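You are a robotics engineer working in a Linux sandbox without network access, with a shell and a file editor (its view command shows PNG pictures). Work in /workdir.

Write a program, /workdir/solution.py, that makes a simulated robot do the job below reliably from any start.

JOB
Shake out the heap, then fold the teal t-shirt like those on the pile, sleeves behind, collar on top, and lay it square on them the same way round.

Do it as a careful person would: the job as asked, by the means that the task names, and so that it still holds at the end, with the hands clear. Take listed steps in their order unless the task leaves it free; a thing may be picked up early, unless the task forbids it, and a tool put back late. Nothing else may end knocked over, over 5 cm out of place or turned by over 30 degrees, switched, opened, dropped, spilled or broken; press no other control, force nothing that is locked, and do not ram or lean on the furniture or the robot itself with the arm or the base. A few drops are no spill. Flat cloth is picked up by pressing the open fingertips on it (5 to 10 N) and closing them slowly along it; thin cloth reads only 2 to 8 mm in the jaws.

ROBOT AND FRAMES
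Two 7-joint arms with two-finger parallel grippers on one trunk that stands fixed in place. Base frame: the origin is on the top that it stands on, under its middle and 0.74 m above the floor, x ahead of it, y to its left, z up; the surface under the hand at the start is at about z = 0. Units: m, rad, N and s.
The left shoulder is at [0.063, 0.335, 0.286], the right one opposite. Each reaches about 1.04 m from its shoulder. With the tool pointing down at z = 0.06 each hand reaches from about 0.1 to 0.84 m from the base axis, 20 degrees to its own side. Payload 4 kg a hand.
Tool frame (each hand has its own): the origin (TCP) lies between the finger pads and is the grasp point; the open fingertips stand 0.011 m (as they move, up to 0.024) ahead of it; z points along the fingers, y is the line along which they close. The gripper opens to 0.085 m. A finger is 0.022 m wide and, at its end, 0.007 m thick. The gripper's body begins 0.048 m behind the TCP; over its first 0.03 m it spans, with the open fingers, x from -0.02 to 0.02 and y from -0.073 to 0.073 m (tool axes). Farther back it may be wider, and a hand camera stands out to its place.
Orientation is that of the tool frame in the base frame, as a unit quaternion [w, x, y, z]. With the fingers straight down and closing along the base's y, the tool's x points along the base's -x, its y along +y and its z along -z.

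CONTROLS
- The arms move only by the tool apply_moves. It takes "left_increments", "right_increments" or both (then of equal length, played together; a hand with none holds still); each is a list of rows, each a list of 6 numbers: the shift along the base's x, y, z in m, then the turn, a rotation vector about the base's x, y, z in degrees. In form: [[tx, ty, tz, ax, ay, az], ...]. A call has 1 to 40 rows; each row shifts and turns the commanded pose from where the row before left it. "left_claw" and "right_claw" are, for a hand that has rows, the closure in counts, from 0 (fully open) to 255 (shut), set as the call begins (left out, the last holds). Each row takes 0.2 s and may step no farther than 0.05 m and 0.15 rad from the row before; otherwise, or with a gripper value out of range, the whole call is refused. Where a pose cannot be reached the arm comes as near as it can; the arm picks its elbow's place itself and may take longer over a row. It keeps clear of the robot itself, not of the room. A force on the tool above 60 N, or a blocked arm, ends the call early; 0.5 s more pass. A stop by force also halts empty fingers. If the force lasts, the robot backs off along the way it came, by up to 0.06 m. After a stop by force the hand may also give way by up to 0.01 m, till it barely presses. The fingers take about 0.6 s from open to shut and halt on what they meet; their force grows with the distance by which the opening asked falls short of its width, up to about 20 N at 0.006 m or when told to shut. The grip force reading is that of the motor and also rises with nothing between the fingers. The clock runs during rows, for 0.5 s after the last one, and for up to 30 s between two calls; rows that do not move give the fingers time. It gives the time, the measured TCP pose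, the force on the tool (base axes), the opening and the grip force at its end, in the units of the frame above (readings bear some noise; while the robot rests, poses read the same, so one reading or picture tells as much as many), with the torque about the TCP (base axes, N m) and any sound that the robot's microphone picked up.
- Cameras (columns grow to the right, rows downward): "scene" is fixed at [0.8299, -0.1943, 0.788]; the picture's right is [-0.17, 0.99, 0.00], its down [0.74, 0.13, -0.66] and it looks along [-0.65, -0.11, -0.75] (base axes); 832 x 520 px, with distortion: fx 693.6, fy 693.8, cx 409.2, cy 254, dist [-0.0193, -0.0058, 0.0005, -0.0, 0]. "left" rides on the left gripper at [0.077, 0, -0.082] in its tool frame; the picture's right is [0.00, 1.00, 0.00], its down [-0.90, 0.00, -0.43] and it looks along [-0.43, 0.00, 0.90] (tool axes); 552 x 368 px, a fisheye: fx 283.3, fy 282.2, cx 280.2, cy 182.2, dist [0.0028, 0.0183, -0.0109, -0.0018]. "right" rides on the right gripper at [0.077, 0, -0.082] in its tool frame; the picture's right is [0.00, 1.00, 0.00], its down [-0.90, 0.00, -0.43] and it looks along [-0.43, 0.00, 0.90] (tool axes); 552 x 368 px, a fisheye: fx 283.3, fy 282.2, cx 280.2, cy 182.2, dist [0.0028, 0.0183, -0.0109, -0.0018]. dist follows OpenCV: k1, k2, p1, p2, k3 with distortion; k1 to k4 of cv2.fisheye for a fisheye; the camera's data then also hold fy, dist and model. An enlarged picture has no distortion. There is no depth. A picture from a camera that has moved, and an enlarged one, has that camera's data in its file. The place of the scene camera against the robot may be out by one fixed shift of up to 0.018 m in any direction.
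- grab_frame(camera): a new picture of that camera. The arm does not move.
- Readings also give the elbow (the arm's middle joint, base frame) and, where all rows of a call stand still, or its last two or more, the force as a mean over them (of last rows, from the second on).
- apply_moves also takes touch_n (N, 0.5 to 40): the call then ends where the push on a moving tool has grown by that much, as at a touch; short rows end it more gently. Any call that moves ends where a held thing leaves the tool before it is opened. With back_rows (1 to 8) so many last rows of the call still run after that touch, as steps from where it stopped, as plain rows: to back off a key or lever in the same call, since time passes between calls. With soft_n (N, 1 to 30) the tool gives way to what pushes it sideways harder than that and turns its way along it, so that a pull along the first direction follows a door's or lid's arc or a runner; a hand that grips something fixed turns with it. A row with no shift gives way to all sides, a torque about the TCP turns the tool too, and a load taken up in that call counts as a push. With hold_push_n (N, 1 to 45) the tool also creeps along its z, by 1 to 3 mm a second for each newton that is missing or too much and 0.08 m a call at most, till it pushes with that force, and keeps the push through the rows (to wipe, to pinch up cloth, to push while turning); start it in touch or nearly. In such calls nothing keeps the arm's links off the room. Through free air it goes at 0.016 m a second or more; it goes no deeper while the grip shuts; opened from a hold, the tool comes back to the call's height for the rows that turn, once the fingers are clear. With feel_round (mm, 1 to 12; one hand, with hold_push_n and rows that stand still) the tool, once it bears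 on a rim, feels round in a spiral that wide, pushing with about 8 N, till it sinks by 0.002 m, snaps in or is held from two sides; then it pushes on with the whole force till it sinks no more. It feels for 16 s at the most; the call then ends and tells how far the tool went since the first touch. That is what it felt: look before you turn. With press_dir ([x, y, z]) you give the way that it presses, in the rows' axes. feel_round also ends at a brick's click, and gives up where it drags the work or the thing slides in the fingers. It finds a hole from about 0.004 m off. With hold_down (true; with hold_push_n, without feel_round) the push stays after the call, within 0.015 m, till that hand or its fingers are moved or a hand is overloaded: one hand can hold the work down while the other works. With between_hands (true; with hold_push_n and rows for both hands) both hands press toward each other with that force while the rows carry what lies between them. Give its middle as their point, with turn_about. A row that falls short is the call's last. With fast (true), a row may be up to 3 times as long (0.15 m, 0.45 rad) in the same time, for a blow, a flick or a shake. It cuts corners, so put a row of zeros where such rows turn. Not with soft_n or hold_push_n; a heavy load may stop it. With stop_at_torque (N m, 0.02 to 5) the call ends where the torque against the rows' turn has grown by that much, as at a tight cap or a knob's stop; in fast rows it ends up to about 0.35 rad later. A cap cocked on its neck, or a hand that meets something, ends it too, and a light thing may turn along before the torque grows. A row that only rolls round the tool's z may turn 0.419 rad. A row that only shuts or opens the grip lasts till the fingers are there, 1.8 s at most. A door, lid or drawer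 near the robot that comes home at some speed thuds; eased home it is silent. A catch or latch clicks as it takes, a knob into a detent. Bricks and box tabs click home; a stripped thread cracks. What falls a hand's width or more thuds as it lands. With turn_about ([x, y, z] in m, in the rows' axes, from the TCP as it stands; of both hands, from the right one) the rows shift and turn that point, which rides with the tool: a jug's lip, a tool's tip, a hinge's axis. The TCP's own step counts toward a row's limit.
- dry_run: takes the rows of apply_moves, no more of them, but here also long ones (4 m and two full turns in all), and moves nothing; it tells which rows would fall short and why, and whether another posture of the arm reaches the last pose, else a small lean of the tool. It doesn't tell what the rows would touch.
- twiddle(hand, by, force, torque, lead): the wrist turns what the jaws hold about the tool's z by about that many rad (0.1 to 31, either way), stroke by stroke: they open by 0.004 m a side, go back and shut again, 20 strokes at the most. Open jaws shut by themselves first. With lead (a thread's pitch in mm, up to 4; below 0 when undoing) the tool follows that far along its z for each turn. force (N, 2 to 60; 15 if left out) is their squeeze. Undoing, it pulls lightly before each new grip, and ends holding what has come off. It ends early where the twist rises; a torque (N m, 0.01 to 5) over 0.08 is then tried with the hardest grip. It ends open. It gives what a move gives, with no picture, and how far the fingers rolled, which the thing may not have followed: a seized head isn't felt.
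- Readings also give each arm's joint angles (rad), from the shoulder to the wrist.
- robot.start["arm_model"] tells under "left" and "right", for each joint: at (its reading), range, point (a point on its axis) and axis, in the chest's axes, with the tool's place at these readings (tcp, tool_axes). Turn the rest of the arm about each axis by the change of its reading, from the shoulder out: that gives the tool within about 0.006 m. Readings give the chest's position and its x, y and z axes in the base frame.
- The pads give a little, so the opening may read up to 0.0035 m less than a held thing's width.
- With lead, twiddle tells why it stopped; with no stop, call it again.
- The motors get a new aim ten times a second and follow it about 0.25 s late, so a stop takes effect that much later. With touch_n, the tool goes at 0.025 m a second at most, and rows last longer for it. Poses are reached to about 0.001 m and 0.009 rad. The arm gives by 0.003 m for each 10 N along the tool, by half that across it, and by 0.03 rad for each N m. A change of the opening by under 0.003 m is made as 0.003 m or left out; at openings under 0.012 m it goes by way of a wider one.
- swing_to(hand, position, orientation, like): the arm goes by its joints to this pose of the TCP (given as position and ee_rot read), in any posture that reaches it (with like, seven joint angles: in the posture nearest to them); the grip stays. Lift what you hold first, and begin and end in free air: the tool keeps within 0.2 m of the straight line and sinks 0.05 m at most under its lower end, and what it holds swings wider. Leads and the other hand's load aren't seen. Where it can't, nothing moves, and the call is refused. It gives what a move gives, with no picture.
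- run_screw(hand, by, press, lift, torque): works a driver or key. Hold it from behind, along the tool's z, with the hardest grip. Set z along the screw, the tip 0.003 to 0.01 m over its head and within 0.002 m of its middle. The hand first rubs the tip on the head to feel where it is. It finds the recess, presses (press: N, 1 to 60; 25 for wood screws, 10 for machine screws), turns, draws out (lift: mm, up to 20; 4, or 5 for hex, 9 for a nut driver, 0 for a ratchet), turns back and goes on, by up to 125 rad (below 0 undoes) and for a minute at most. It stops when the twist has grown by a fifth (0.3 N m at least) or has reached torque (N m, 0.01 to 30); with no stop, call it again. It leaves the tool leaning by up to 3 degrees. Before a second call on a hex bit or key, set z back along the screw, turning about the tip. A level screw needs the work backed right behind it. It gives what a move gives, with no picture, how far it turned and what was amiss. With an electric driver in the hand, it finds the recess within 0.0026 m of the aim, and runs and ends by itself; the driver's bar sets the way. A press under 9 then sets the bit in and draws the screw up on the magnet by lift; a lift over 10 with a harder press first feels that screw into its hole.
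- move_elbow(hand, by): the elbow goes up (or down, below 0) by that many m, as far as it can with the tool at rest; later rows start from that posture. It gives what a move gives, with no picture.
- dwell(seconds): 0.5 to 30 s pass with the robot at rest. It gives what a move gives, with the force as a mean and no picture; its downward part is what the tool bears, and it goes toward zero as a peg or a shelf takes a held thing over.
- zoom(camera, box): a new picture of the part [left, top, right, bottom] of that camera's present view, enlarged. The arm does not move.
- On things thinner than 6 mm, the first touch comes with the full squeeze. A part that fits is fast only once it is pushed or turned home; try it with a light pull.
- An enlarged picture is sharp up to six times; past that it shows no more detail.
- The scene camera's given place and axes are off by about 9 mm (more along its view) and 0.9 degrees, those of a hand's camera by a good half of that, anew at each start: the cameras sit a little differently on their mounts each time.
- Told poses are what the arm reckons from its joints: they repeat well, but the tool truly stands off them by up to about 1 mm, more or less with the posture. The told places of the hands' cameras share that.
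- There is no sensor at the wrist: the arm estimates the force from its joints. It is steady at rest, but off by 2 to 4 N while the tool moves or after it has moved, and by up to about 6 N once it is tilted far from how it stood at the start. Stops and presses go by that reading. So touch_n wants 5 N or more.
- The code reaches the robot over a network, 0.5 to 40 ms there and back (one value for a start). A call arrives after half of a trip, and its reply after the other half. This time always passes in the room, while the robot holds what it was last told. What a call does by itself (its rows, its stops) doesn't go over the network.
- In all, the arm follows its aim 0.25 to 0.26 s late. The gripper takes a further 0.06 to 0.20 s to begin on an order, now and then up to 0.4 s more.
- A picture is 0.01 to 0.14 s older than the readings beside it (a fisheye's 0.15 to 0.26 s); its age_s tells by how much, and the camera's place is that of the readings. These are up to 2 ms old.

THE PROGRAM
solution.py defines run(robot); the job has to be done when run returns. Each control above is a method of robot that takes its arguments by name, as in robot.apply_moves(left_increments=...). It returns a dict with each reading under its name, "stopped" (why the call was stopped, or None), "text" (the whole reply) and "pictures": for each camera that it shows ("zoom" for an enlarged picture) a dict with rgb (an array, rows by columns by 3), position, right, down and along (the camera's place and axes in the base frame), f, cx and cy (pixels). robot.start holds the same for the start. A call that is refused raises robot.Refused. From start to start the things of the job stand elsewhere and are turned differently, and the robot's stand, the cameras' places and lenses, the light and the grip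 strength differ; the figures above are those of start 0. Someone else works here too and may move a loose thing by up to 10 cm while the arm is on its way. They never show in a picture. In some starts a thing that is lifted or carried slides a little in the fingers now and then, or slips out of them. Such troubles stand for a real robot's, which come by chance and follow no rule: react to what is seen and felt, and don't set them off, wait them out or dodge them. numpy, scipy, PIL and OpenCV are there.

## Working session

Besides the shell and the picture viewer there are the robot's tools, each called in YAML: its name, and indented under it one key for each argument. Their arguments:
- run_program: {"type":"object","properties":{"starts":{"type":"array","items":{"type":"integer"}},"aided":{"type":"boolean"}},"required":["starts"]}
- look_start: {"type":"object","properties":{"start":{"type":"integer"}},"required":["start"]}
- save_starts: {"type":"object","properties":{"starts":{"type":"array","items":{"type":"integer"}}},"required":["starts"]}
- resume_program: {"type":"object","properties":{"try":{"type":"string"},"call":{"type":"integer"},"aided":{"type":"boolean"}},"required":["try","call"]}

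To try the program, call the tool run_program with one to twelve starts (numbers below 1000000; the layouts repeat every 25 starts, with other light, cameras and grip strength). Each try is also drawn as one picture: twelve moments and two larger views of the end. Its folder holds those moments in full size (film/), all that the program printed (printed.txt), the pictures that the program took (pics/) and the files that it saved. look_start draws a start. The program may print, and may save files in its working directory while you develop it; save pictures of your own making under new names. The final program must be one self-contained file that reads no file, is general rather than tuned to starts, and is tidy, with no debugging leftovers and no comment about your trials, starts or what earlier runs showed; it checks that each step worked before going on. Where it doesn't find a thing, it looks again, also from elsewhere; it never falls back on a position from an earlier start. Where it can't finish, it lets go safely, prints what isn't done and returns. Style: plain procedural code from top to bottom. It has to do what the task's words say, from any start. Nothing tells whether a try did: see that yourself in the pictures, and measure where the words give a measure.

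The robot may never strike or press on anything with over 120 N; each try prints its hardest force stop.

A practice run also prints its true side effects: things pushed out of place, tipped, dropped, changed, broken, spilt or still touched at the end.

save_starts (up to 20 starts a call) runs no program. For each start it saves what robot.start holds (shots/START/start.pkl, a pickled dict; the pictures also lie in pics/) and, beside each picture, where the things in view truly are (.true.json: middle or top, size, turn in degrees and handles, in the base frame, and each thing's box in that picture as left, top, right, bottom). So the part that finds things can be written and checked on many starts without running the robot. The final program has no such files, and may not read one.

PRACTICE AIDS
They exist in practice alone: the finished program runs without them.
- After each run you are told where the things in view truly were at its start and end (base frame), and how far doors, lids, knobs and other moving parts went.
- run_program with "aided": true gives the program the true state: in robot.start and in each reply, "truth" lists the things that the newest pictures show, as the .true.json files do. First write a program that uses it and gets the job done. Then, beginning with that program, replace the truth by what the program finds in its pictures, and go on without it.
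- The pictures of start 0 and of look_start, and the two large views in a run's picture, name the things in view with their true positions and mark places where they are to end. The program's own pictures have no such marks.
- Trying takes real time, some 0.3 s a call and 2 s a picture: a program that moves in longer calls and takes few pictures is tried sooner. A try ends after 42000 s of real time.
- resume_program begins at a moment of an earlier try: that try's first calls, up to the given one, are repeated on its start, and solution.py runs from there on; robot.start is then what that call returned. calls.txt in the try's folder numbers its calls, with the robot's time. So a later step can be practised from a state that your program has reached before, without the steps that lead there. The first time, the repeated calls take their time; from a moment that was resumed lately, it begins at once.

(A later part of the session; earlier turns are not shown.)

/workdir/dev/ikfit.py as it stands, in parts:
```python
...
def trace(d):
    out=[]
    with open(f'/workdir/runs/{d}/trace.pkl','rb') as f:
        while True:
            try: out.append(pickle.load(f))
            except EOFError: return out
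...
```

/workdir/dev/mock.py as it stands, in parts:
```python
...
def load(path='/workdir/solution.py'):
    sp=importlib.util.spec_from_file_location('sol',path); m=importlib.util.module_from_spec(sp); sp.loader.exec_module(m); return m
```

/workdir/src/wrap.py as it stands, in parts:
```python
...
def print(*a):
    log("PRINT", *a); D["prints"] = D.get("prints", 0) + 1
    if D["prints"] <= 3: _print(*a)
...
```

View /workdir/runs/018_start602/film.png

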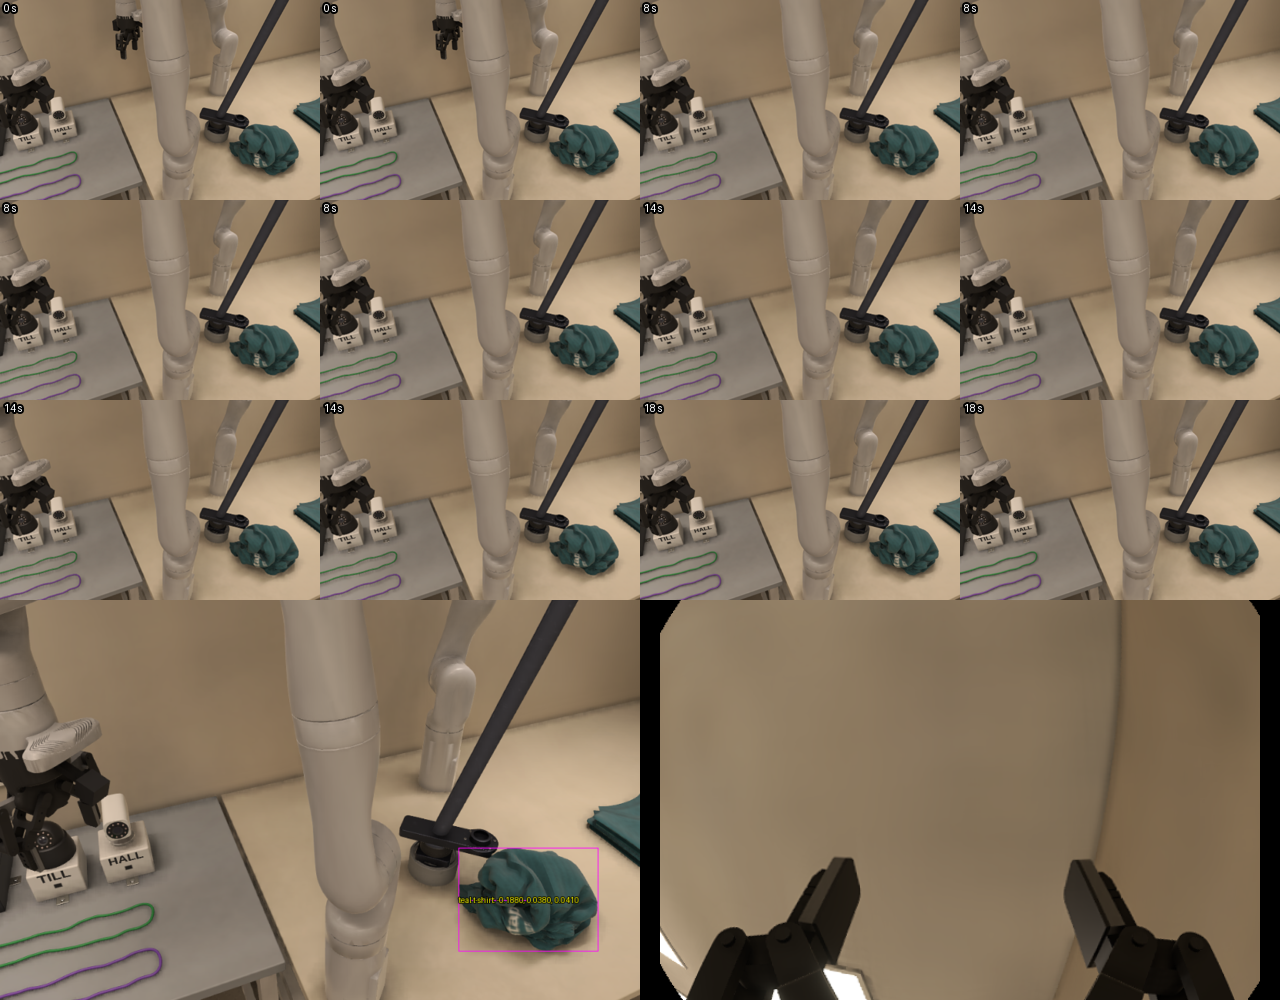

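```bash
cd /workdir; cat src/b_see.py; cat src/wrap.py; cat src/x2.py; cat src/build.sh
```

```text
# ---------------------------------------------------------------- seeing

def pixels(picture, points, mount=np.zeros(6)):
    """Where points show in a hand's fisheye picture; mount is the camera's shift and turn on its mount."""
    frame = np.array([picture["right"], picture["down"], picture["along"]])
    local = ((points - np.array(picture["position"])) @ frame.T - mount[:3]) @ turn(mount[3:])
    radius = np.hypot(local[..., 0], local[..., 1]) + 1e-12
    angle = np.arctan2(radius, local[..., 2])
    bent = angle * np.polyval(np.r_[picture["dist"][::-1], 1], np.minimum(angle, 1.2) ** 2)
    return local[..., :2] * (bent / radius)[..., None] * [picture["f"], picture["fy"]] + [picture["cx"], picture["cy"]]


def take_picture(hand):
    """A picture from a hand's camera, once the arm has come to rest."""
    rig["reply"] = rig["robot"].dwell(seconds=0.5)
    picture = rig["robot"].grab_frame(camera=hand)["pictures"][hand]
    turned = {name: np.array(picture[name]) @ rig["work"] for name in ("right", "down", "along")}
    return dict(picture, **turned, position=to_work(picture["position"]), hand=hand)


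def balanced(rgb):
    """The colours of a picture, scaled so that the bright table top is a neutral grey."""
    light = rgb.sum(-1)
    return (rgb * (200 / np.median(rgb[light >= np.percentile(light, 85)], axis=0))).astype(np.float32)


def plan_view(picture, height):
    """The picture redrawn as seen from straight above, true for things at this height."""
    points = np.dstack([PLAN, np.full(PLAN.shape[:2], height)])
    uv = pixels(picture, points, rig["mount"][picture["hand"]]).astype(np.float32)
    return cv2.remap(balanced(picture["rgb"]), uv[..., 0], uv[..., 1], cv2.INTER_LINEAR)


def disc(radius):
    return cv2.getStructuringElement(cv2.MORPH_ELLIPSE, (2 * round(radius / CELL) + 1,) * 2)


def teal_tint(rgb):
    colour = cv2.GaussianBlur(rgb, (0, 0), 0.7)
    return (colour[..., 1:].min(-1) - colour[..., 0]) / (colour.sum(-1) + 30)


def work_is_behind(picture):
    """Whether the teal things in a picture of the scene lie behind the trunk."""
    teal = (teal_tint(balanced(picture["rgb"])) > 0.06).astype(np.uint8)
    rows, columns = np.nonzero(cv2.morphologyEx(teal, cv2.MORPH_OPEN, np.ones((7, 7))))
    rays = (np.c_[columns - picture["cx"], rows - picture["cy"], 0 * rows + picture["f"]]
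            @ [picture["right"], picture["down"], picture["along"]])
    return len(rays) > 0 and np.median(picture["position"][0] - picture["position"][2] * rays[:, 0] / rays[:, 2]) < 0


def teal_patches(view, region=True):
    """Filled masks of the teal things in a plan view, largest first."""
    tint = teal_tint(view)
    teal = tint > 0.45 * np.median(np.r_[tint[tint > 0.07], 0.1])
    teal = cv2.morphologyEx((teal & region).astype(np.uint8), cv2.MORPH_OPEN, disc(CELL))
    rims = sorted(cv2.findContours(teal, cv2.RETR_EXTERNAL, cv2.CHAIN_APPROX_NONE)[0], key=cv2.contourArea)[::-1]
    return [cv2.drawContours(np.zeros_like(teal), [rim], 0, 1, -1) for rim in rims
            if cv2.contourArea(rim) * CELL ** 2 > 0.002]


def outline(patch):
    """The rim of a patch, anticlockwise, with one point a cell."""
    rim = max(cv2.findContours(patch, cv2.RETR_EXTERNAL, cv2.CHAIN_APPROX_NONE)[0], key=len)[:, 0]
    rim = gaussian_filter1d(PLAN[rim[:, 1], rim[:, 0]], 1.2, axis=0, mode="wrap")
    if cv2.contourArea(rim.astype(np.float32), True) < 0:
        rim = rim[::-1]
    run_of = np.r_[0, np.cumsum(np.linalg.norm(np.diff(rim, axis=0), axis=1))]
    return np.stack([np.interp(np.arange(0, run_of[-1], CELL), run_of, column) for column in rim.T], 1)


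def find_print(view, patch):
    """The white chest print on a patch as two points on its long axis, right one first, or None."""
    inside = cv2.erode(patch, disc(0.012)) > 0
    if not inside.any():
        return None
    red = view[..., 0]
    cloth, brightest = np.median(red[inside]), np.percentile(red[inside], 99.7)
    if brightest < 1.45 * cloth:
        return None
    white = np.clip((red - cloth) / (brightest - cloth) - 0.3, 0, 0.5) * inside
    count, labels = cv2.connectedComponents(cv2.dilate((white > 0.1).astype(np.uint8), disc(0.012)))
    for label in sorted(range(1, count), key=lambda k: -white[labels == k].sum())[:3]:
        points, weights = PLAN[labels == label], white[labels == label]
        middle = np.average(points, axis=0, weights=weights)
        spread, directions = np.linalg.eigh(np.cov(points.T, aweights=weights, bias=True))
        if 0.006 ** 2 < spread[0] < 0.024 ** 2 and 0.028 ** 2 < spread[1] < 0.055 ** 2:
            arm = directions[:, 1] * np.sqrt(spread[1]) * (1 if directions[1, 1] > 0 else -1)
            return np.array([middle - arm, middle + arm])
    return None


def find_pile(picture, height):
    """The teal oblong with a print on it: its middle, yaw (from collar to fold), length, width and print."""
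    view = plan_view(picture, height)
    for patch in teal_patches(view):
        rim, mark = outline(patch), find_print(view, patch)
        _, sides, angle = cv2.minAreaRect(rim.astype(np.float32))
        if mark is None or patch.sum() * CELL ** 2 < 0.8 * np.prod(sides) or not 0.2 < min(sides) <= max(sides) < 0.45:
            continue
        yaw = near_angle(angle, bearing(mark[1] - mark[0]) - 90, 90)
        along, across = axes(yaw) @ (rim - mark.mean(0)).T
        left, right = (np.median(across[(abs(along) < 0.12) & (across * side > 0)]) for side in (1, -1))
        collar, fold = along.min(), np.median(along[(abs(across) < 0.1) & (along > 0)])
        middle = mark.mean(0) + np.array([collar + fold, left + right]) / 2 @ axes(yaw)
        return {"middle": middle, "yaw": yaw, "length": fold - collar, "width": left - right, "top": height,
                "print": mark, "slant": bearing(mark[1] - mark[0]) - yaw, "near": rim[:, 1].min()}
    return None


def true_up_camera(pictures, height):
    """Fit the right camera's seat to views of the pile's print from all round; gives the pile's height."""
    seen = []
    for picture in pictures:
        view = plan_view(picture, height)
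        for patch in teal_patches(view):
            mark = find_print(view, patch)
            if mark is not None and np.linalg.norm(mark - rig["pile"]["print"], axis=1).max() < 0.05:
                seen.append((picture, pixels(picture, np.c_[mark, [height] * 2])))
    if len(seen) < 4:
        return None

    def misfit(x):
        mark = np.c_[x[6:10].reshape(2, 2), [x[10]] * 2]
        off = np.array([pixels(picture, mark, x[:6]) - uv for picture, uv in seen])
        return np.r_[off.mean(1).ravel() / 0.4, (off[:, 1] - off[:, 0]).ravel() / 1.5, x[:3] / 0.004, x[3:6] / 0.008]

    fit = least_squares(misfit, np.r_[np.zeros(6), rig["pile"]["print"].ravel(), height], x_scale=0.01)
    if np.abs(fit.fun).max() > 5:
        return None
    rig["mount"]["right"] = fit.x[:6]
    return fit.x[10]


def find_table_edge(picture):
    """x of the table's far edge: where its bright top ends, beside the pile."""
    x, y = PLAN[:, 0, 0], PLAN[0, :, 1]
    red = plan_view(picture, 0)[:, (y < rig["pile"]["near"] - 0.03) & (y > -0.65), 0]
    light = np.percentile(red, 60, axis=1)
    in_view = np.roll(red.min(1) > 0, -5) & (x > rig["pile"]["middle"][0] + 0.05)
    return x[np.argmin(gaussian_filter1d(light, 1.5, order=1) * in_view)]


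def beside_pile():
    """Mask of the part of the plan view in which the shirt is worked on."""
    behind = PLAN[..., 0] < rig["pile"]["middle"][0] - rig["pile"]["length"] / 2 - 0.04
    return (PLAN[..., 1] > -0.85) & ((PLAN[..., 1] < rig["pile"]["near"] - 0.015) | behind)


def grip_on_tip(patch, tip, depth=0.042):
    """(x, y, yaw) for pinching a tip of cloth: a little inside it, closing where the cloth is narrowest."""
    cloth = PLAN[patch > 0]
    spot = cloth[np.linalg.norm(cloth - tip, axis=1) < depth].mean(0)
    near = cloth[np.linalg.norm(cloth - spot, axis=1) < 0.06] - spot
    yaw = min(range(0, 180, 10), key=lambda a: np.exp(-(near @ axes(a)[0] / 0.02) ** 2).sum())
    return spot[0], spot[1], yaw


def find_tip(patch, toward):
    """The point of a patch that stands out farthest, the more so toward a side, among those that can be pinched."""
    free = (PLAN[..., 0] < rig["edge"] - 0.015) & (PLAN[..., 1] < rig["pile"]["near"] - 0.04) & (PLAN[..., 1] > -0.73)
    for foot, room in [(rig["origin"], 0.15), (to_work([-0.11, 0, 0]), 0.09)] + [(p, 0.17) for p in rig["shoulder"].values()]:
        free &= np.linalg.norm(PLAN - foot[:2], axis=-1) > room
    score = np.linalg.norm(PLAN - PLAN[patch > 0].mean(0) + toward, axis=-1) * patch * free
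    return PLAN.reshape(-1, 2)[score.argmax()] if score.any() else None


def find_yoke(rim, reach=5):
    """Indices of the two collar tips on an outline that shows the neck and both shoulders, or None.
    reach is how many points of HALF_YOKE beyond the neck have to match on each side."""
    count = len(rim)
    before, after = unit(rim - np.roll(rim, 7, 0)), unit(np.roll(rim, -7, 0) - rim)
    bend = np.arctan2(before[:, 0] * after[:, 1] - before[:, 1] * after[:, 0], (before * after).sum(1))
    tips = np.flatnonzero((bend > 0.5) & (bend >= np.max([np.roll(bend, k) for k in range(-6, 7)], axis=0)))
    half = HALF_YOKE[:reach + 1]
    shape = np.vstack([half[::-1] * [-1, 1], [[0, 0.019]], half]) @ [1, 1j]
    steps = np.round(np.array([0, 0.03, 0.07, 0.11, SHOULDER])[:reach] / CELL).astype(int)
    best, least = None, 0.0026 * reach
    for a in tips:
        for b in a + (tips - a) % count:
            if not 0.13 < (b - a) * CELL < 0.21:
                continue
            points = rim[np.r_[a - steps[::-1], a + (b - a) * np.arange(1, 4) // 4, b + steps] % count] @ [1, 1j]
            points, model = points - points.mean(), shape - shape.mean()
            points = points * np.exp(-1j * np.angle(points @ model.conj()))
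            dip = (points[reach + 1] - (points[reach - 1] + points[reach + 3]) / 2).imag
            misfit = np.sqrt(np.mean(np.abs(points - model) ** 2))
            if dip > 0.008 and misfit < least:
                best, least = (a, b), misfit
    return best


def find_shoulders(view, patch):
    """Each hand's (x, y, yaw) for pinching a shoulder so that the shirt will hang facing along x, or None."""
    rim = outline(patch)
    yoke = find_yoke(rim)
    if yoke is None:
        return None
    spots = []
    for i in (yoke[0] - round(SHOULDER / CELL), yoke[1] + round(SHOULDER / CELL)):
        yaw = bearing(rim[(i + 12) % len(rim)] - rim[(i - 12) % len(rim)])
        spots.append(np.r_[rim[i % len(rim)] + 0.01 * axes(yaw)[1], yaw])
    collar = rim[np.array(yoke) % len(rim)]
    chest = collar.mean(0) + 0.17 * axes(bearing(collar[1] - collar[0]))[1]
    red = view[(np.linalg.norm(PLAN - chest, axis=-1) < 0.07) & (cv2.erode(patch, disc(0.012)) > 0), 0]
    front_up = (red > 1.6 * np.median(view[patch > 0, 0])).sum() > 60
    lead, other = rig["lead"], OTHER[rig["lead"]]
    spots = dict(zip((lead, other) if front_up else (other, lead), spots))
    line = (spots[other] - spots[lead])[:2]
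    crossed = unit(line) @ unit(rig["shoulder"][other] - rig["shoulder"][lead])[:2] < 0.6
    if crossed or max(spots[lead][0], spots[other][0]) > rig["edge"] - 0.02:
        return None
    return {hand: (x, y, near_angle(yaw, bearing(line), 180)) for hand, (x, y, yaw) in spots.items()}


def find_half_fold(view, patch):
    """A shirt lying front up with its lower half under it: middle of the fold, yaw toward it and length."""
    mark = find_print(view, patch)
    if mark is None:
        return None
    rim, chest = outline(patch), mark.mean(0)
    yaw = bearing(mark[1] - mark[0]) - rig["pile"]["slant"]
    along, across = axes(yaw) @ (rim - chest).T
    on_fold = (along > 0) & (abs(across) < 0.15)
    slope, depth = np.polyfit(across[on_fold], along[on_fold], 1)
    bow = np.abs(along[on_fold] - depth - slope * across[on_fold]).max()
    if abs(yaw) > 20 or bow > 0.015 or min(across.max(), -across.min()) < 0.19:
        return None
    yaw -= np.degrees(np.arctan(slope)) / 2
    collar = np.array([-PRINT_DEPTH, 0])
    yoke = find_yoke(rim, 2)
    if yoke is not None:
        seen = axes(yaw) @ (rim[np.array(yoke) % len(rim)].mean(0) - chest)
        collar = seen if np.linalg.norm(seen - collar) < 0.025 else collar
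    return {"fold": chest + np.array([depth, collar[1] / 2]) @ axes(yaw), "yaw": yaw, "length": depth - collar[0],
            "skew": slope}



def find_overhang(picture):
    """The same for a half-folded shirt lying across the pile, from its print and the side that is on the table."""
    pile = rig["pile"]
    view = plan_view(picture, pile["top"])
    whole, beside = teal_patches(view), teal_patches(plan_view(picture, 0.004), PLAN[..., 1] < pile["near"] - 0.03)
    mark = find_print(view, whole[0]) if whole and beside else None
    if mark is None:
        return None
    yaw = bearing(mark[1] - mark[0]) - pile["slant"]
    along, across = axes(yaw) @ (outline(beside[0]) - mark.mean(0)).T
    on_fold, on_side = along > along.max() - 0.02, (abs(along - along.max() + 0.06) < 0.03) & (across < -0.17)
    if abs(yaw) > 20 or not on_side.any():
        return None
    depth, middle = np.median(along[on_fold]), np.median(across[on_side]) + SHIRT_WIDTH / 2
    return {"fold": mark.mean(0) + np.array([depth, middle]) @ axes(yaw), "yaw": yaw, "length": depth + PRINT_DEPTH,
            "skew": 0}


# ======================= dev wrapper =======================
import os, time, pickle, inspect
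np.set_printoptions(precision=3, suppress=True, linewidth=220, legacy="1.25")
_run = run
D = dict(n=0, calls=0, t0=time.time(), limit=1e9)
class Stop(Exception): pass
def log(*a):
    with open("log.txt", "a") as f: _print(*a, file=f)
_print = print
def print(*a):
    log("PRINT", *a); D["prints"] = D.get("prints", 0) + 1
    if D["prints"] <= 3: _print(*a)
def short(v):
    if isinstance(v, dict): return {k: short(x) for k, x in v.items()} if "rgb" not in v else "pic"
    if isinstance(v, np.ndarray): return np.round(v, 4).tolist() if v.size < 20 else "arr"
    if isinstance(v, (list, tuple)): return [short(x) for x in v]
    if isinstance(v, (float, np.floating)): return round(float(v), 4)
    return v
class Proxy:
    def __init__(s, r):
        s.r = r; s.Refused = r.Refused; s.start = r.start
        if "arm_model" not in s.start:
            z = pickle.load(open("/workdir/shots/0/start.pkl", "rb")); s.start = {**z, **s.start}
    def __getattr__(s, name):
        def f(**k):
            try: r = getattr(s.r, name)(**k)
            except s.Refused as e:
                log("   !! refused", name, e); raise
            D["calls"] += 1
            with open("trace.pkl", "ab") as o: pickle.dump((name, k, {x: r[x] for x in r if x not in ("pictures", "truth")}), o)
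            who = [x.function for x in inspect.stack(0)[1:] if x.function not in ("play", "follow", "move", "f", "g", "take_picture", "look_beside")][:2]
            if name == "grab_frame":
                D["n"] += 1; cam = k["camera"]; tag = f"p{D['n']:03d}_{cam}_{D.pop('tag', None) or who[-1]}"
                p = r["pictures"][cam]; p = dict(p, hand=cam, mount=rig["mount"].get(cam), position=to_work(p["position"]), **{n: np.array(p[n]) @ rig["work"] for n in ("right", "down", "along")})
                p["rig"] = {n: v for n, v in rig.items() if n not in ("robot", "reply")}
                T = [dict(t, **{n: np.round(to_work(np.c_[t[n], np.zeros(len(t[n]))] if np.shape(t[n])[-1] == 2 else t[n]), 3).tolist() for n in ("own_corners", "neck", "centre", "corners") if n in t}, **({"yaw": (t["yaw"] - bearing(rig["work"][:, 0])) % 180} if t.get("yaw") is not None else {})) for t in r.get("truth") or []]
                pickle.dump((p, T), open(tag + ".pkl", "wb"))
                log("  ", tag, "call", D["calls"])
            else:
                log(f"[{time.time()-D['t0']:.0f}s t={r['t']:.1f} c{D['calls']}] {'' if name == 'apply_moves' else name} {'<'.join(who)}", *[f"| {h[0]} {to_work(r[h+'_position'])} F{np.round(r[h+'_ft_force']).astype(int)} g{r[h+'_finger_gap']*1000:.1f}/{r[h+'_gripper_force']:.0f} q{np.round(r[h+'_joint angles'],1)}" for h in HANDS])
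                if r["stopped"]: log("   !! stopped", r["stopped"])
                for key in r:
                    if "reach" in key or "sound" in key or "slid" in key: log("   !!", key, r[key])
                if r["t"] > D["limit"]: raise Stop()
            return r
        return f
def traced(name):
    fn = globals()[name]
    def g(*a, **k):
        r = fn(*a, **k); log("  ->", name, short(r)); return r
    globals()[name] = g
def snap(tag, *cams):
    for c in cams: D["tag"] = tag; rig["robot"].grab_frame(camera=c)
def run(robot):
    D["start"] = int(os.getcwd().split("start")[-1].split("_")[0])
    for n in ("find_pile", "true_up_camera", "find_table_edge", "find_tip", "grip_on_tip", "find_shoulders", "find_half_fold", "find_overhang", "take_lowest_corner", "lies_square"):
        if n in globals(): traced(n)
    try:
        experiment(Proxy(robot))
    except Stop:
        print("dev time limit")
    log("mount", rig["mount"]["right"])
def experiment(robot):
    global move, find_shoulders, find_overhang, pick_up, lies_square
    D["limit"] = 265
    k = D["start"] // 25 % 4; lay = D["start"] % 25
    _move, _sh, _ov, _pick, _sq = move, find_shoulders, find_overhang, pick_up, lies_square
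    seen = {}
    def count(name):
        seen[name] = seen.get(name, 0) + 1
        return seen[name]
    if lay in (2, 3, 6, 18):
        P.update([{}, {"line": -80}, {"low": 0.24}][k])
        if lay in (3, 18): P.update(end=(0.05, 0.17), step=0.035)
        log("P", P)
        def move(ways, speed=0.45, gaps=None):
            _move(ways, speed, gaps)
            who = inspect.stack(0)[1].function
            if who in ("shake", "shake_out", "fold_in_half", "fold_onto_pile"): snap(who + str(count(who)), "scene", *(["right"] if who == "fold_in_half" else []))
        def find_shoulders(*a):
            r = _sh(*a)
            if r is None: raise Stop()
            return r
        def find_overhang(*a):
            r = _ov(*a); pile = rig["pile"]
            if r and abs(r["length"] - 0.357) < 0.019: return r
            log("BLIND")
            return {"fold": np.array([pile["middle"][0] + pile["length"] / 2 - 0.022, pile["near"] + P["over"] + 0.015]), "yaw": 0, "length": 0.357, "skew": 0}
        def lies_square(): _sq(); return True
    else:
        def find_shoulders(*a):
            r = _sh(*a)
            if count("sh") == 1: return None
            if r: raise Stop()
    _run(robot)
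#!/bin/bash
cd /workdir/src; cat a_motion.py b_see.py c_job.py > sol.py
if [ -n "$1" ]; then cat sol.py wrap.py $1 > ../solution.py; else cp sol.py ../solution.py; fi
```

```bash
cd /workdir; cat runs/018_start602/printed.txt | cut -c1-400; cat runs/018_start602/calls.txt | cut -c1-300 | head; for s in 602 603 606 618 627 628 631 643 656 668; do echo == $s; grep -v "new keys" runs/018_start$s/log.txt | grep -v PRINT | sed -e 's/swing_to swing<swing_to_joints | l [^|]*|//' -e 's/  */ /g' -e 's/(the readings.*//' | sed -n 2,7p | cut -c1-200; done
```

```text
A step failed: stopped (right hand): the force on the tool passed its limit at 100 N (the readings are from after the stop); the commanded pose is now the measured one
A step failed: stopped (right hand): the force on the tool passed its limit at 70 N (the readings are from after the stop); the commanded pose is now the measured one
A step failed: stopped (right hand): the force on the tool passed its limit at 81 N (the readings are from after the stop); the commanded pose is now the measured one
1 4.0 s swing_to
2 8.2 s swing_to
3 11.0 s swing_to
4 12.6 s swing_to
5 14.0 s swing_to
6 15.4 s swing_to
7 16.6 s swing_to
8 18.4 s swing_to
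== 602
[3s t=4.0 c1] r [-0.441 -0.063 0.72 ] F[1 1 2] g85.2/0 q[ 0.8 0. 0. 1. -0. 1. 1.2]
[5s t=8.2 c2] r [-0.044 0.245 1.306] F[ 44 7 -11] g85.2/0 q[ 0.7 -0.1 -0.3 0.5 0.2 -0.3 -0.1]
[8s t=11.0 c3] r [0.026 0.158 1.294] F[3 3 7] g83.6/0 q[ 0.7 -0. -1.1 0.4 0.3 -0.2 0. ]
 !! stopped stopped (right hand): the force on the tool passed its limit at 100 N 
[9s t=12.6 c4] r [0.011 0.176 1.29 ] F[-10 18 10] g84.8/0 q[ 0.3 -0.2 -0.9 0.5 -0.2 -0.3 0.1]
 !! stopped stopped (right hand): the force on the tool passed its limit at 70 N 
== 603
[2s t=3.8 c1] r [-0.441 -0.063 0.72 ] F[-1 3 0] g85.3/0 q[ 0.8 -0. 0. 1.1 0. 1. 1.2]
[5s t=8.1 c2] r [-0.042 0.245 1.306] F[41 12 -6] g84.5/0 q[ 0.7 -0.1 -0.3 0.5 0.2 -0.3 -0.1]
[7s t=10.9 c3] r [0.025 0.159 1.294] F[ 5 -3 -3] g82.4/0 q[ 0.7 -0. -1.1 0.4 0.4 -0.2 -0. ]
 !! stopped stopped (right hand): the force on the tool passed its limit at 88 N 
[8s t=12.4 c4] r [0.013 0.179 1.292] F[-4 42 38] g79.1/0 q[ 0.3 -0.2 -0.8 0.5 -0.1 -0.3 0.1]
 !! stopped stopped (right hand): the force on the tool passed its limit at 78 N 
== 606
[3s t=3.8 c1] r [-0.442 -0.062 0.721] F[0 2 1] g85.3/0 q[ 0.8 0. 0. 1. -0. 1. 1.2]
[5s t=8.0 c2] r [-0.029 0.265 1.307] F[ 15 -13 1] g83.7/0 q[ 0.7 -0.2 -0.3 0.5 0.2 -0.3 -0.1]
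 !! stopped stopped (right hand): the force on the tool passed its limit at 61 N 
[6s t=8.8 c3] r [-0.029 0.267 1.309] F[ 55 -12 -10] g83.7/0 q[ 0.8 -0.2 -0.3 0.4 0.2 -0.3 -0.1]
[7s t=9.7 c4] r [-0.024 0.27 1.31 ] F[ 16 -14 -2] g84.0/0 q[ 0.8 -0.1 -0.2 0.4 0.3 -0.3 -0.3]
 !! stopped stopped (right hand): the force on the tool passed its limit at 64 N 
== 618
[2s t=3.8 c1] r [-0.442 -0.063 0.72 ] F[ 0 0 -1] g85.1/0 q[ 0.9 -0. 0.1 1.1 -0. 1. 1.2]
[5s t=8.0 c2] r [-0.043 0.245 1.306] F[ 52 6 -10] g84.7/0 q[ 0.8 -0.1 -0.3 0.5 0.2 -0.3 -0. ]
[8s t=10.6 c3] r [0.021 0.168 1.293] F[ 4 4 -2] g85.1/0 q[ 0.7 -0.1 -0.9 0.5 0.2 -0.2 0.1]
 !! stopped stopped (right hand): the force on the tool passed its limit at 86 N 
[9s t=12.1 c4] r [0.008 0.186 1.286] F[-2 11 -6] g85.1/0 q[ 0.4 -0.2 -0.9 0.6 -0.2 -0.4 0.3]
 !! stopped stopped (right hand): the force on the tool passed its limit at 128 N 
== 627
[2s t=3.9 c1] r [-0.441 -0.063 0.72 ] F[-2 1 0] g85.3/0 q[ 0.9 -0. 0.1 1.1 0. 1. 1.2]
[5s t=8.1 c2] r [-0.043 0.245 1.306] F[ 48 9 -15] g85.3/0 q[ 0.8 -0.1 -0.3 0.5 0.1 -0.3 -0. ]
[7s t=10.7 c3] r [0.021 0.166 1.292] F[ 0 5 -4] g84.5/0 q[ 0.7 -0.1 -0.9 0.5 0.2 -0.2 0.1]
 !! stopped stopped (right hand): the force on the tool passed its limit at 91 N 
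[8s t=12.2 c4] r [0.009 0.182 1.286] F[ -5 10 -11] g82.9/2 q[ 0.3 -0.2 -0.8 0.6 -0.2 -0.3 0.2]
 !! stopped stopped (right hand): the force on the tool passed its limit at 92 N 
== 628
[2s t=3.9 c1] r [-0.441 -0.063 0.721] F[2 0 3] g85.2/0 q[ 0.9 -0. 0.1 1. -0. 1. 1.2]
[5s t=8.1 c2] r [-0.042 0.245 1.307] F[47 10 -4] g85.2/1 q[ 0.8 -0.1 -0.3 0.5 0.2 -0.3 -0. ]
[7s t=10.7 c3] r [0.019 0.167 1.294] F[ 4 5 10] g84.8/0 q[ 0.7 -0.1 -1. 0.5 0.2 -0.2 0.1]
 !! stopped stopped (right hand): the force on the tool passed its limit at 89 N 
[8s t=12.1 c4] r [0.01 0.182 1.288] F[-2 6 3] g85.2/1 q[ 0.4 -0.2 -0.8 0.5 -0.1 -0.3 0.2]
 !! stopped stopped (right hand): the force on the tool passed its limit at 62 N 
== 631
[2s t=3.8 c1] r [-0.442 -0.063 0.721] F[ 0 0 -1] g85.0/0 q[ 0.9 0. 0.1 1. -0. 1. 1.2]
[5s t=8.0 c2] r [-0.043 0.243 1.306] F[46 9 -6] g85.0/0 q[ 0.8 -0.1 -0.3 0.5 0.2 -0.3 -0.1]
[8s t=10.6 c3] r [0.019 0.167 1.292] F[2 3 1] g85.0/0 q[ 0.7 -0.1 -0.9 0.5 0.3 -0.2 0. ]
 !! stopped stopped (right hand): the force on the tool passed its limit at 84 N 
[9s t=12.0 c4] r [0.01 0.181 1.288] F[-2 3 -8] g85.0/0 q[ 0.4 -0.2 -0.8 0.6 -0.1 -0.3 0.1]
 !! stopped stopped (right hand): the force on the tool passed its limit at 65 N 
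== 643
[2s t=3.8 c1] r [-0.441 -0.062 0.721] F[-4 -1 2] g85.3/0 q[ 0.9 -0. 0.1 1.1 -0. 1. 1.2]
[5s t=8.1 c2] r [-0.043 0.245 1.306] F[45 10 -6] g85.3/0 q[ 0.7 -0.1 -0.3 0.5 0.1 -0.3 -0. ]
[8s t=10.7 c3] r [0.019 0.167 1.292] F[ 2 1 10] g84.7/0 q[ 0.7 -0.1 -0.9 0.5 0.3 -0.2 0. ]
 !! stopped stopped (right hand): the force on the tool passed its limit at 93 N 
[9s t=12.2 c4] r [0.008 0.187 1.286] F[ 1 -2 6] g85.3/0 q[ 0.3 -0.2 -0.9 0.6 -0.2 -0.4 0.2]
 !! stopped stopped (right hand): the force on the tool passed its limit at 118 N 
== 656
[3s t=3.9 c1] r [-0.441 -0.062 0.721] F[ 3 -1 1] g85.3/0 q[ 0.8 -0. 0. 1.1 -0. 1. 1.2]
[5s t=8.2 c2] r [-0.042 0.245 1.306] F[50 12 -9] g85.3/1 q[ 0.8 -0.1 -0.3 0.5 0.2 -0.3 -0. ]
[8s t=10.7 c3] r [0.021 0.166 1.292] F[7 7 2] g84.8/0 q[ 0.7 -0.1 -0.9 0.5 0.3 -0.2 0.1]
 !! stopped stopped (right hand): the force on the tool passed its limit at 83 N 
[9s t=12.2 c4] r [0.01 0.188 1.287] F[ 8 11 8] g84.4/0 q[ 0.4 -0.2 -0.8 0.6 -0.1 -0.4 0.3]
 !! stopped stopped (right hand): the force on the tool passed its limit at 95 N 
== 668
[2s t=3.8 c1] r [-0.441 -0.063 0.72 ] F[-2 3 -2] g85.1/0 q[ 0.8 -0. 0. 1.1 -0. 1. 1.2]
[5s t=8.0 c2] r [-0.043 0.245 1.306] F[ 44 12 -13] g85.1/0 q[ 0.7 -0.1 -0.3 0.5 0.1 -0.3 -0.1]
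[7s t=10.6 c3] r [0.021 0.168 1.293] F[0 6 4] g84.8/0 q[ 0.7 -0.1 -0.9 0.5 0.3 -0.2 0. ]
 !! stopped stopped (right hand): the force on the tool passed its limit at 78 N 
[8s t=11.9 c4] r [0.011 0.187 1.288] F[-2 34 5] g83.7/0 q[ 0.4 -0.2 -0.8 0.6 -0.1 -0.4 0.2]
 !! stopped stopped (right hand): the force on the tool passed its limit at 84 N 
```

```bash
cd /workdir; ls runs/018_start602/film; python3 - <<'E'
from PIL import Image
ims=[]
for s in (602,603,606,618,627,628,631,643,656,668):
    im=Image.open(f'runs/018_start{s}/film.png').crop((640,600,1280,1000)).resize((480,300)); ims.append(im)
m=Image.new('RGB',(480*4,300*3))
for i,im in enumerate(ims): m.paste(im,(480*(i%4),300*(i//4)))
m.save('pics/m.png')
E
```

```text
00_0s.png
01_0s.png
02_8s.png
03_8s.png
04_8s.png
05_8s.png
06_14s.png
07_14s.png
08_14s.png
09_14s.png
10_18s.png
11_18s.png
```

View /workdir/pics/m.png

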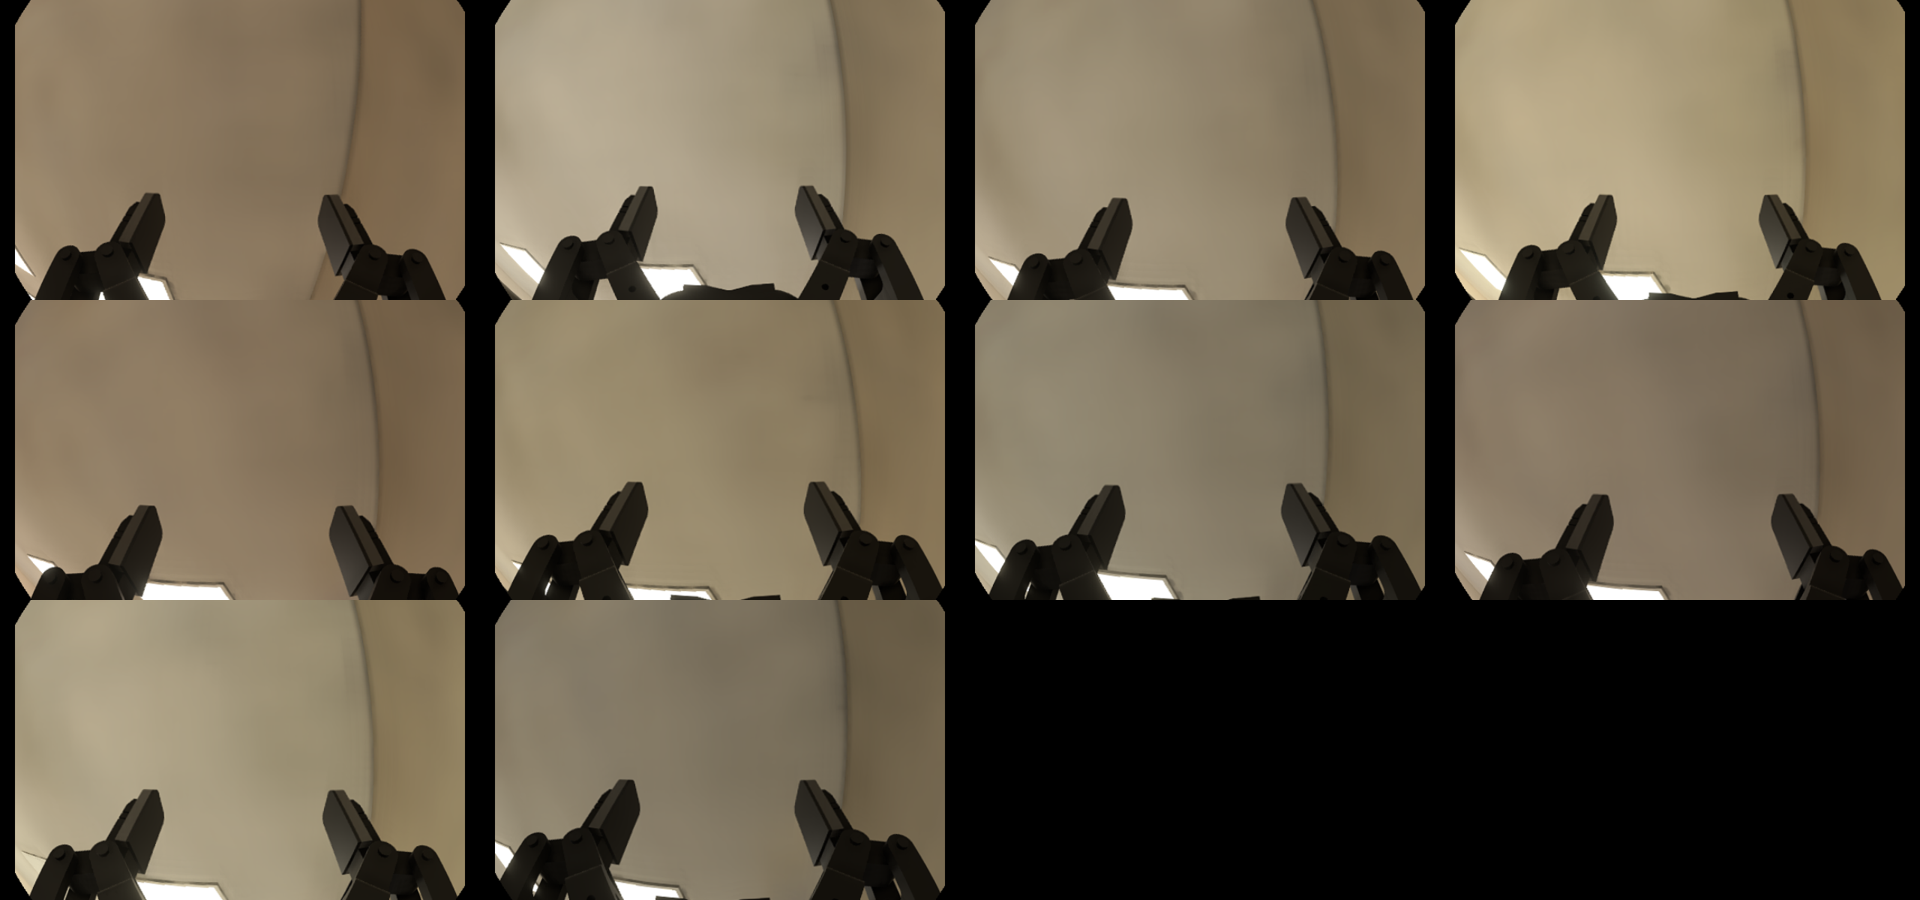

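```bash
cd /workdir; python3 - <<'E'
import pickle,numpy as np
np.set_printoptions(precision=3,suppress=True,linewidth=200)
for s in (602,606,603):
    f=open(f'runs/018_start{s}/trace.pkl','rb'); print('==',s)
    while True:
        try: n,k,r=pickle.load(f)
        except EOFError: break
        print('cmd',np.array(k['position']),np.array(k['like']))
        print('   got',np.array(r['right_position']),np.array(r['right_joint angles']),'F',np.array(r['right_ft_force']),'T',np.array(r['right_wrist_torque']),'el',r['right_elbow'])
    print(r['text'])
E
```

```text
== 602
cmd [0.441 0.063 0.72 ] [0.8  0.   0.   1.05 0.   1.   1.2 ]
   got [0.441 0.063 0.72 ] [ 0.824  0.002  0.026  1.044 -0.002  1.007  1.204] F [1.3 0.6 2.3] T [-0.16  0.35  0.14] el [0.065, -0.3331, 0.707]
cmd [-0.017 -0.307  1.309] [ 0.6  -0.25 -0.3   0.45  0.   -0.2   0.  ]
   got [ 0.043 -0.245  1.306] [ 0.728 -0.141 -0.312  0.473  0.155 -0.278 -0.087] F [ 43.9   7.  -11. ] T [ 0.28 -3.95 -1.04] el [0.0179, -0.3749, 0.7022]
cmd [-0.394 -0.217  1.174] [ 0.3  -0.2  -2.3   0.45  0.    0.2   0.  ]
   got [-0.026 -0.158  1.294] [ 0.703 -0.026 -1.087  0.415  0.346 -0.154  0.014] F [3.3 3.3 7.4] T [0.16 0.26 0.63] el [0.053, -0.347, 0.7062]
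cmd [-0.017 -0.307  1.309] [ 0.6  -0.25 -0.3   0.45  0.   -0.2   0.  ]
   got [-0.011 -0.176  1.29 ] [ 0.302 -0.176 -0.864  0.524 -0.178 -0.267  0.089] F [-10.5  18.1   9.7] T [ 1.59  1.39 -0.5 ] el [-0.013, -0.3609, 0.699]
cmd [-0.017 -0.307  1.309] [ 0.6  -0.25 -0.3   0.45  0.   -0.2   0.  ]
   got [-0.008 -0.183  1.285] [ 0.253 -0.208 -0.81   0.572 -0.241 -0.333  0.103] F [ -5.4   5.  -11.1] T [ 0.39 -0.02  0.12] el [-0.026, -0.3601, 0.697]
cmd [-0.017 -0.307  1.309] [ 0.6  -0.25 -0.3   0.45  0.   -0.2   0.  ]
   got [-0.006 -0.19   1.282] [ 0.194 -0.253 -0.721  0.606 -0.321 -0.333  0.133] F [-6.8  8.7 -1.9] T [ 0.65  0.49 -0.19] el [-0.0459, -0.358, 0.6921]
cmd [-0.017 -0.307  1.309] [ 0.6  -0.25 -0.3   0.45  0.   -0.2   0.  ]
   got [-0.004 -0.194  1.279] [ 0.138 -0.271 -0.717  0.634 -0.374 -0.384  0.147] F [-6.3  8.2 -1.9] T [ 0.56  0.61 -0.04] el [-0.0539, -0.3529, 0.6901]
cmd [-0.017 -0.307  1.309] [ 0.6  -0.25 -0.3   0.45  0.   -0.2   0.  ]
   got [ 0.024 -0.278  1.306] [ 0.543 -0.162 -0.335  0.478  0.044 -0.375  0.019] F [-4.4  1.4  0. ] T [0.19 0.68 0.29] el [0.003, -0.371, 0.7011]
t: 18.4
left_position: [0.4017, 0.4811, 0.3333]
left_ee_rot: [0.0, -0.001, 1.0, 0.0]
left_ft_force: [0.4, -1.5, -1.2]
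left_wrist_torque: [0.08, 0.09, -0.15]
left_finger_gap: 0.0852
left_gripper_force: 0.1
left_joint angles: [0.026, 0.159, 0.532, 1.618, -0.082, 1.386, -2.625]
left_elbow: [0.13, 0.3339, 0.701]
right_position: [0.0238, -0.2776, 1.3061]
right_ee_rot: [-0.395, -0.038, 0.02, 0.918]
right_ft_force: [-4.4, 1.4, 0.0]
right_wrist_torque: [0.19, 0.68, 0.29]
right_finger_gap: 0.0852
right_gripper_force: 0.1
right_joint angles: [0.543, -0.162, -0.335, 0.478, 0.044, -0.375, 0.019]
right_elbow: [0.003, -0.371, 0.7011]
chest position: [0.0, -0.0, 0.2858]
chest axes: [[1.0, -0.0001, 0.0], [0.0001, 1.0, 0.0], [0.0, 0.0, 1.0]]
stops so far: 6, the hardest at 100 N
stopped (right hand): the force on the tool passed its limit at 63 N (the readings are from after the stop); the commanded pose is now the measured one
== 606
cmd [0.441 0.062 0.72 ] [0.8  0.   0.   1.05 0.   1.   1.2 ]
   got [0.442 0.062 0.721] [ 0.834  0.002  0.042  1.045 -0.01   1.005  1.21 ] F [-0.2  2.3  0.6] T [-0.07  0.19 -0.14] el [0.0641, -0.3331, 0.707]
cmd [-0.018 -0.307  1.309] [ 0.6  -0.25 -0.3   0.45  0.   -0.2   0.  ]
   got [ 0.029 -0.265  1.307] [ 0.712 -0.175 -0.26   0.473  0.194 -0.258 -0.052] F [ 14.9 -12.6   0.8] T [-0.1  -0.91  1.08] el [0.0068, -0.3829, 0.7001]
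cmd [-0.018 -0.307  1.309] [ 0.6  -0.25 -0.3   0.45  0.   -0.2  -0.  ]
   got [ 0.029 -0.267  1.309] [ 0.768 -0.154 -0.286  0.45   0.176 -0.276 -0.098] F [ 55.4 -12.  -10.2] T [-0.56 -4.25 -1.09] el [0.016, -0.38, 0.7011]
cmd [-0.394 -0.218  1.174] [ 0.3  -0.2  -2.3   0.45  0.    0.2  -0.  ]
   got [ 0.024 -0.27   1.31 ] [ 0.831 -0.136 -0.239  0.435  0.286 -0.309 -0.264] F [ 15.6 -14.   -2.5] T [-0.56 -0.96  1.14] el [0.0237, -0.3771, 0.7019]
cmd [-0.018 -0.307  1.309] [ 0.6  -0.25 -0.3   0.45  0.   -0.2  -0.  ]
   got [ 0.026 -0.27   1.308] [ 0.744 -0.154 -0.293  0.457  0.161 -0.307 -0.154] F [ 50.  -15.2 -14.4] T [-0.8  -4.25  0.21] el [0.015, -0.3791, 0.701]
cmd [-0.394 -0.218  1.174] [ 0.3  -0.2  -2.3   0.45  0.    0.2  -0.  ]
   got [ 0.024 -0.27   1.309] [ 0.826 -0.131 -0.241  0.435  0.278 -0.33  -0.284] F [10.  -2.3 -1.9] T [-0.07 -0.62  0.28] el [0.0251, -0.3759, 0.7033]
cmd [-0.018 -0.307  1.309] [ 0.6  -0.25 -0.3   0.45  0.   -0.2  -0.  ]
   got [ 0.022 -0.271  1.308] [ 0.822 -0.134 -0.215  0.445  0.305 -0.353 -0.311] F [ 15.6 -13.4  -2. ] T [-0.92 -0.83  0.14] el [0.024, -0.3761, 0.7031]
cmd [-0.018 -0.307  1.309] [ 0.6  -0.25 -0.3   0.45  0.   -0.2  -0.  ]
   got [ 0.021 -0.273  1.307] [ 0.833 -0.147 -0.199  0.461  0.307 -0.353 -0.307] F [ 14.2 -12.6  -4.6] T [-0.43 -0.88  0.77] el [0.0218, -0.38, 0.7019]
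cmd [-0.018 -0.307  1.309] [ 0.6  -0.25 -0.3   0.45  0.   -0.2  -0.  ]
   got [ 0.019 -0.275  1.305] [ 0.859 -0.147 -0.18   0.475  0.318 -0.387 -0.318] F [ 20.9 -18.1  -4.9] T [-0.22 -1.37  1.61] el [0.023, -0.381, 0.7019]
t: 15.8
left_position: [0.4291, 0.4563, 0.3631]
left_ee_rot: [-0.001, 0.001, 1.0, 0.001]
left_ft_force: [-2.2, -0.4, 1.4]
left_wrist_torque: [-0.11, -0.3, 0.08]
left_finger_gap: 0.0853
left_gripper_force: 0.0
left_joint angles: [0.527, 0.288, 1.168, 1.499, -0.264, 1.529, -2.503]
left_elbow: [0.1729, 0.275, 0.688]
right_position: [0.0188, -0.275, 1.3048]
right_ee_rot: [-0.503, -0.052, 0.053, 0.861]
right_ft_force: [20.9, -18.1, -4.9]
right_wrist_torque: [-0.22, -1.37, 1.61]
right_finger_gap: 0.0832
right_gripper_force: 0.1
right_joint angles: [0.859, -0.147, -0.18, 0.475, 0.318, -0.387, -0.318]
right_elbow: [0.023, -0.381, 0.7019]
chest position: [0.0001, -0.0004, 0.2857]
chest axes: [[1.0, -0.0001, -0.0008], [0.0001, 1.0, 0.0007], [0.0008, -0.0007, 1.0]]
stops so far: 6, the hardest at 75 N
stopped (right hand): the force on the tool passed its limit at 75 N (the readings are from after the stop); the commanded pose is now the measured one
== 603
cmd [0.441 0.063 0.72 ] [0.8  0.   0.   1.05 0.   1.   1.2 ]
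   got [0.441 0.063 0.72 ] [ 0.846 -0.002  0.047  1.054  0.     0.997  1.203] F [-0.9  3.3  0.4] T [-0.27  0.02 -0.29] el [0.0641, -0.334, 0.7071]
cmd [-0.018 -0.307  1.309] [ 0.6  -0.25 -0.3   0.45  0.   -0.2   0.  ]
   got [ 0.042 -0.245  1.306] [ 0.737 -0.14  -0.305  0.469  0.175 -0.281 -0.089] F [41.2 11.7 -6.3] T [ 0.75 -3.39 -1.44] el [0.019, -0.375, 0.7022]
cmd [-0.394 -0.217  1.174] [ 0.3  -0.2  -2.3   0.45  0.    0.2   0.  ]
   got [-0.025 -0.159  1.294] [ 0.654 -0.026 -1.105  0.417  0.386 -0.169 -0.028] F [ 4.7 -3.2 -2.7] T [ 0.12 -0.01  1.06] el [0.0522, -0.347, 0.7059]
cmd [-0.018 -0.307  1.309] [ 0.6  -0.25 -0.3   0.45  0.   -0.2  -0.  ]
   got [-0.013 -0.179  1.292] [ 0.346 -0.166 -0.848  0.513 -0.079 -0.267  0.087] F [-4.1 42.1 38.5] T [2.29 2.66 0.59] el [-0.0068, -0.3619, 0.7]
cmd [-0.018 -0.307  1.309] [ 0.6  -0.25 -0.3   0.45  0.   -0.2   0.  ]
   got [-0.009 -0.185  1.285] [ 0.19  -0.215 -0.838  0.572 -0.284 -0.358  0.147] F [-2.6  5.8 -0.4] T [0.13 0.42 0.1 ] el [-0.031, -0.355, 0.6958]
cmd [-0.018 -0.307  1.309] [ 0.6  -0.25 -0.3   0.45  0.   -0.2   0.  ]
   got [-0.006 -0.191  1.281] [ 0.164 -0.257 -0.744  0.611 -0.363 -0.356  0.164] F [-8.  10.   0.6] T [ 0.69  0.62 -0.2 ] el [-0.0481, -0.355, 0.6919]
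cmd [-0.018 -0.307  1.309] [ 0.6  -0.25 -0.3   0.45  0.   -0.2   0.  ]
   got [ 0.025 -0.279  1.306] [ 0.536 -0.166 -0.342  0.485  0.007 -0.377  0.049] F [-2.7  3.  -2.3] T [0.44 0.25 0.27] el [0.0009, -0.372, 0.7]
cmd [-0.018 -0.307  1.309] [ 0.6  -0.25 -0.3   0.45  0.   -0.2   0.  ]
   got [ 0.028 -0.268  1.308] [ 0.764 -0.157 -0.291  0.459  0.155 -0.286 -0.087] F [ 46.5 -13.3  -7.5] T [-1.16 -3.65 -1.23] el [0.015, -0.381, 0.7011]
cmd [-0.394 -0.217  1.174] [ 0.3  -0.2  -2.3   0.45  0.    0.2   0.  ]
   got [ 0.028 -0.265  1.31 ] [ 0.862 -0.14  -0.237  0.436  0.281 -0.276 -0.248] F [10.4 -8.8  1. ] T [-0.49 -0.54  0.25] el [0.0248, -0.3789, 0.7019]
t: 19.4
left_position: [0.4228, 0.5173, 0.295]
left_ee_rot: [0.0, 0.0, 1.0, 0.0]
left_ft_force: [-0.5, 0.0, -0.9]
left_wrist_torque: [-0.02, -0.05, 0.09]
left_finger_gap: 0.0853
left_gripper_force: 0.1
left_joint angles: [0.049, 0.288, 0.703, 1.618, -0.192, 1.306, -2.457]
left_elbow: [0.184, 0.3312, 0.6881]
right_position: [0.0283, -0.2649, 1.3095]
right_ee_rot: [-0.51, -0.014, 0.054, 0.858]
right_ft_force: [10.4, -8.8, 1.0]
right_wrist_torque: [-0.49, -0.54, 0.25]
right_finger_gap: 0.0815
right_gripper_force: 0.0
right_joint angles: [0.862, -0.14, -0.237, 0.436, 0.281, -0.276, -0.248]
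right_elbow: [0.0248, -0.3789, 0.7019]
chest position: [0.0001, -0.0001, 0.2859]
chest axes: [[1.0, 0.0, -0.0006], [0.0, 1.0, 0.0004], [0.0006, -0.0004, 1.0]]
stops so far: 6, the hardest at 98 N
stopped (right hand): the force on the tool passed its limit at 83 N (the readings are from after the stop); the commanded pose is now the measured one
```

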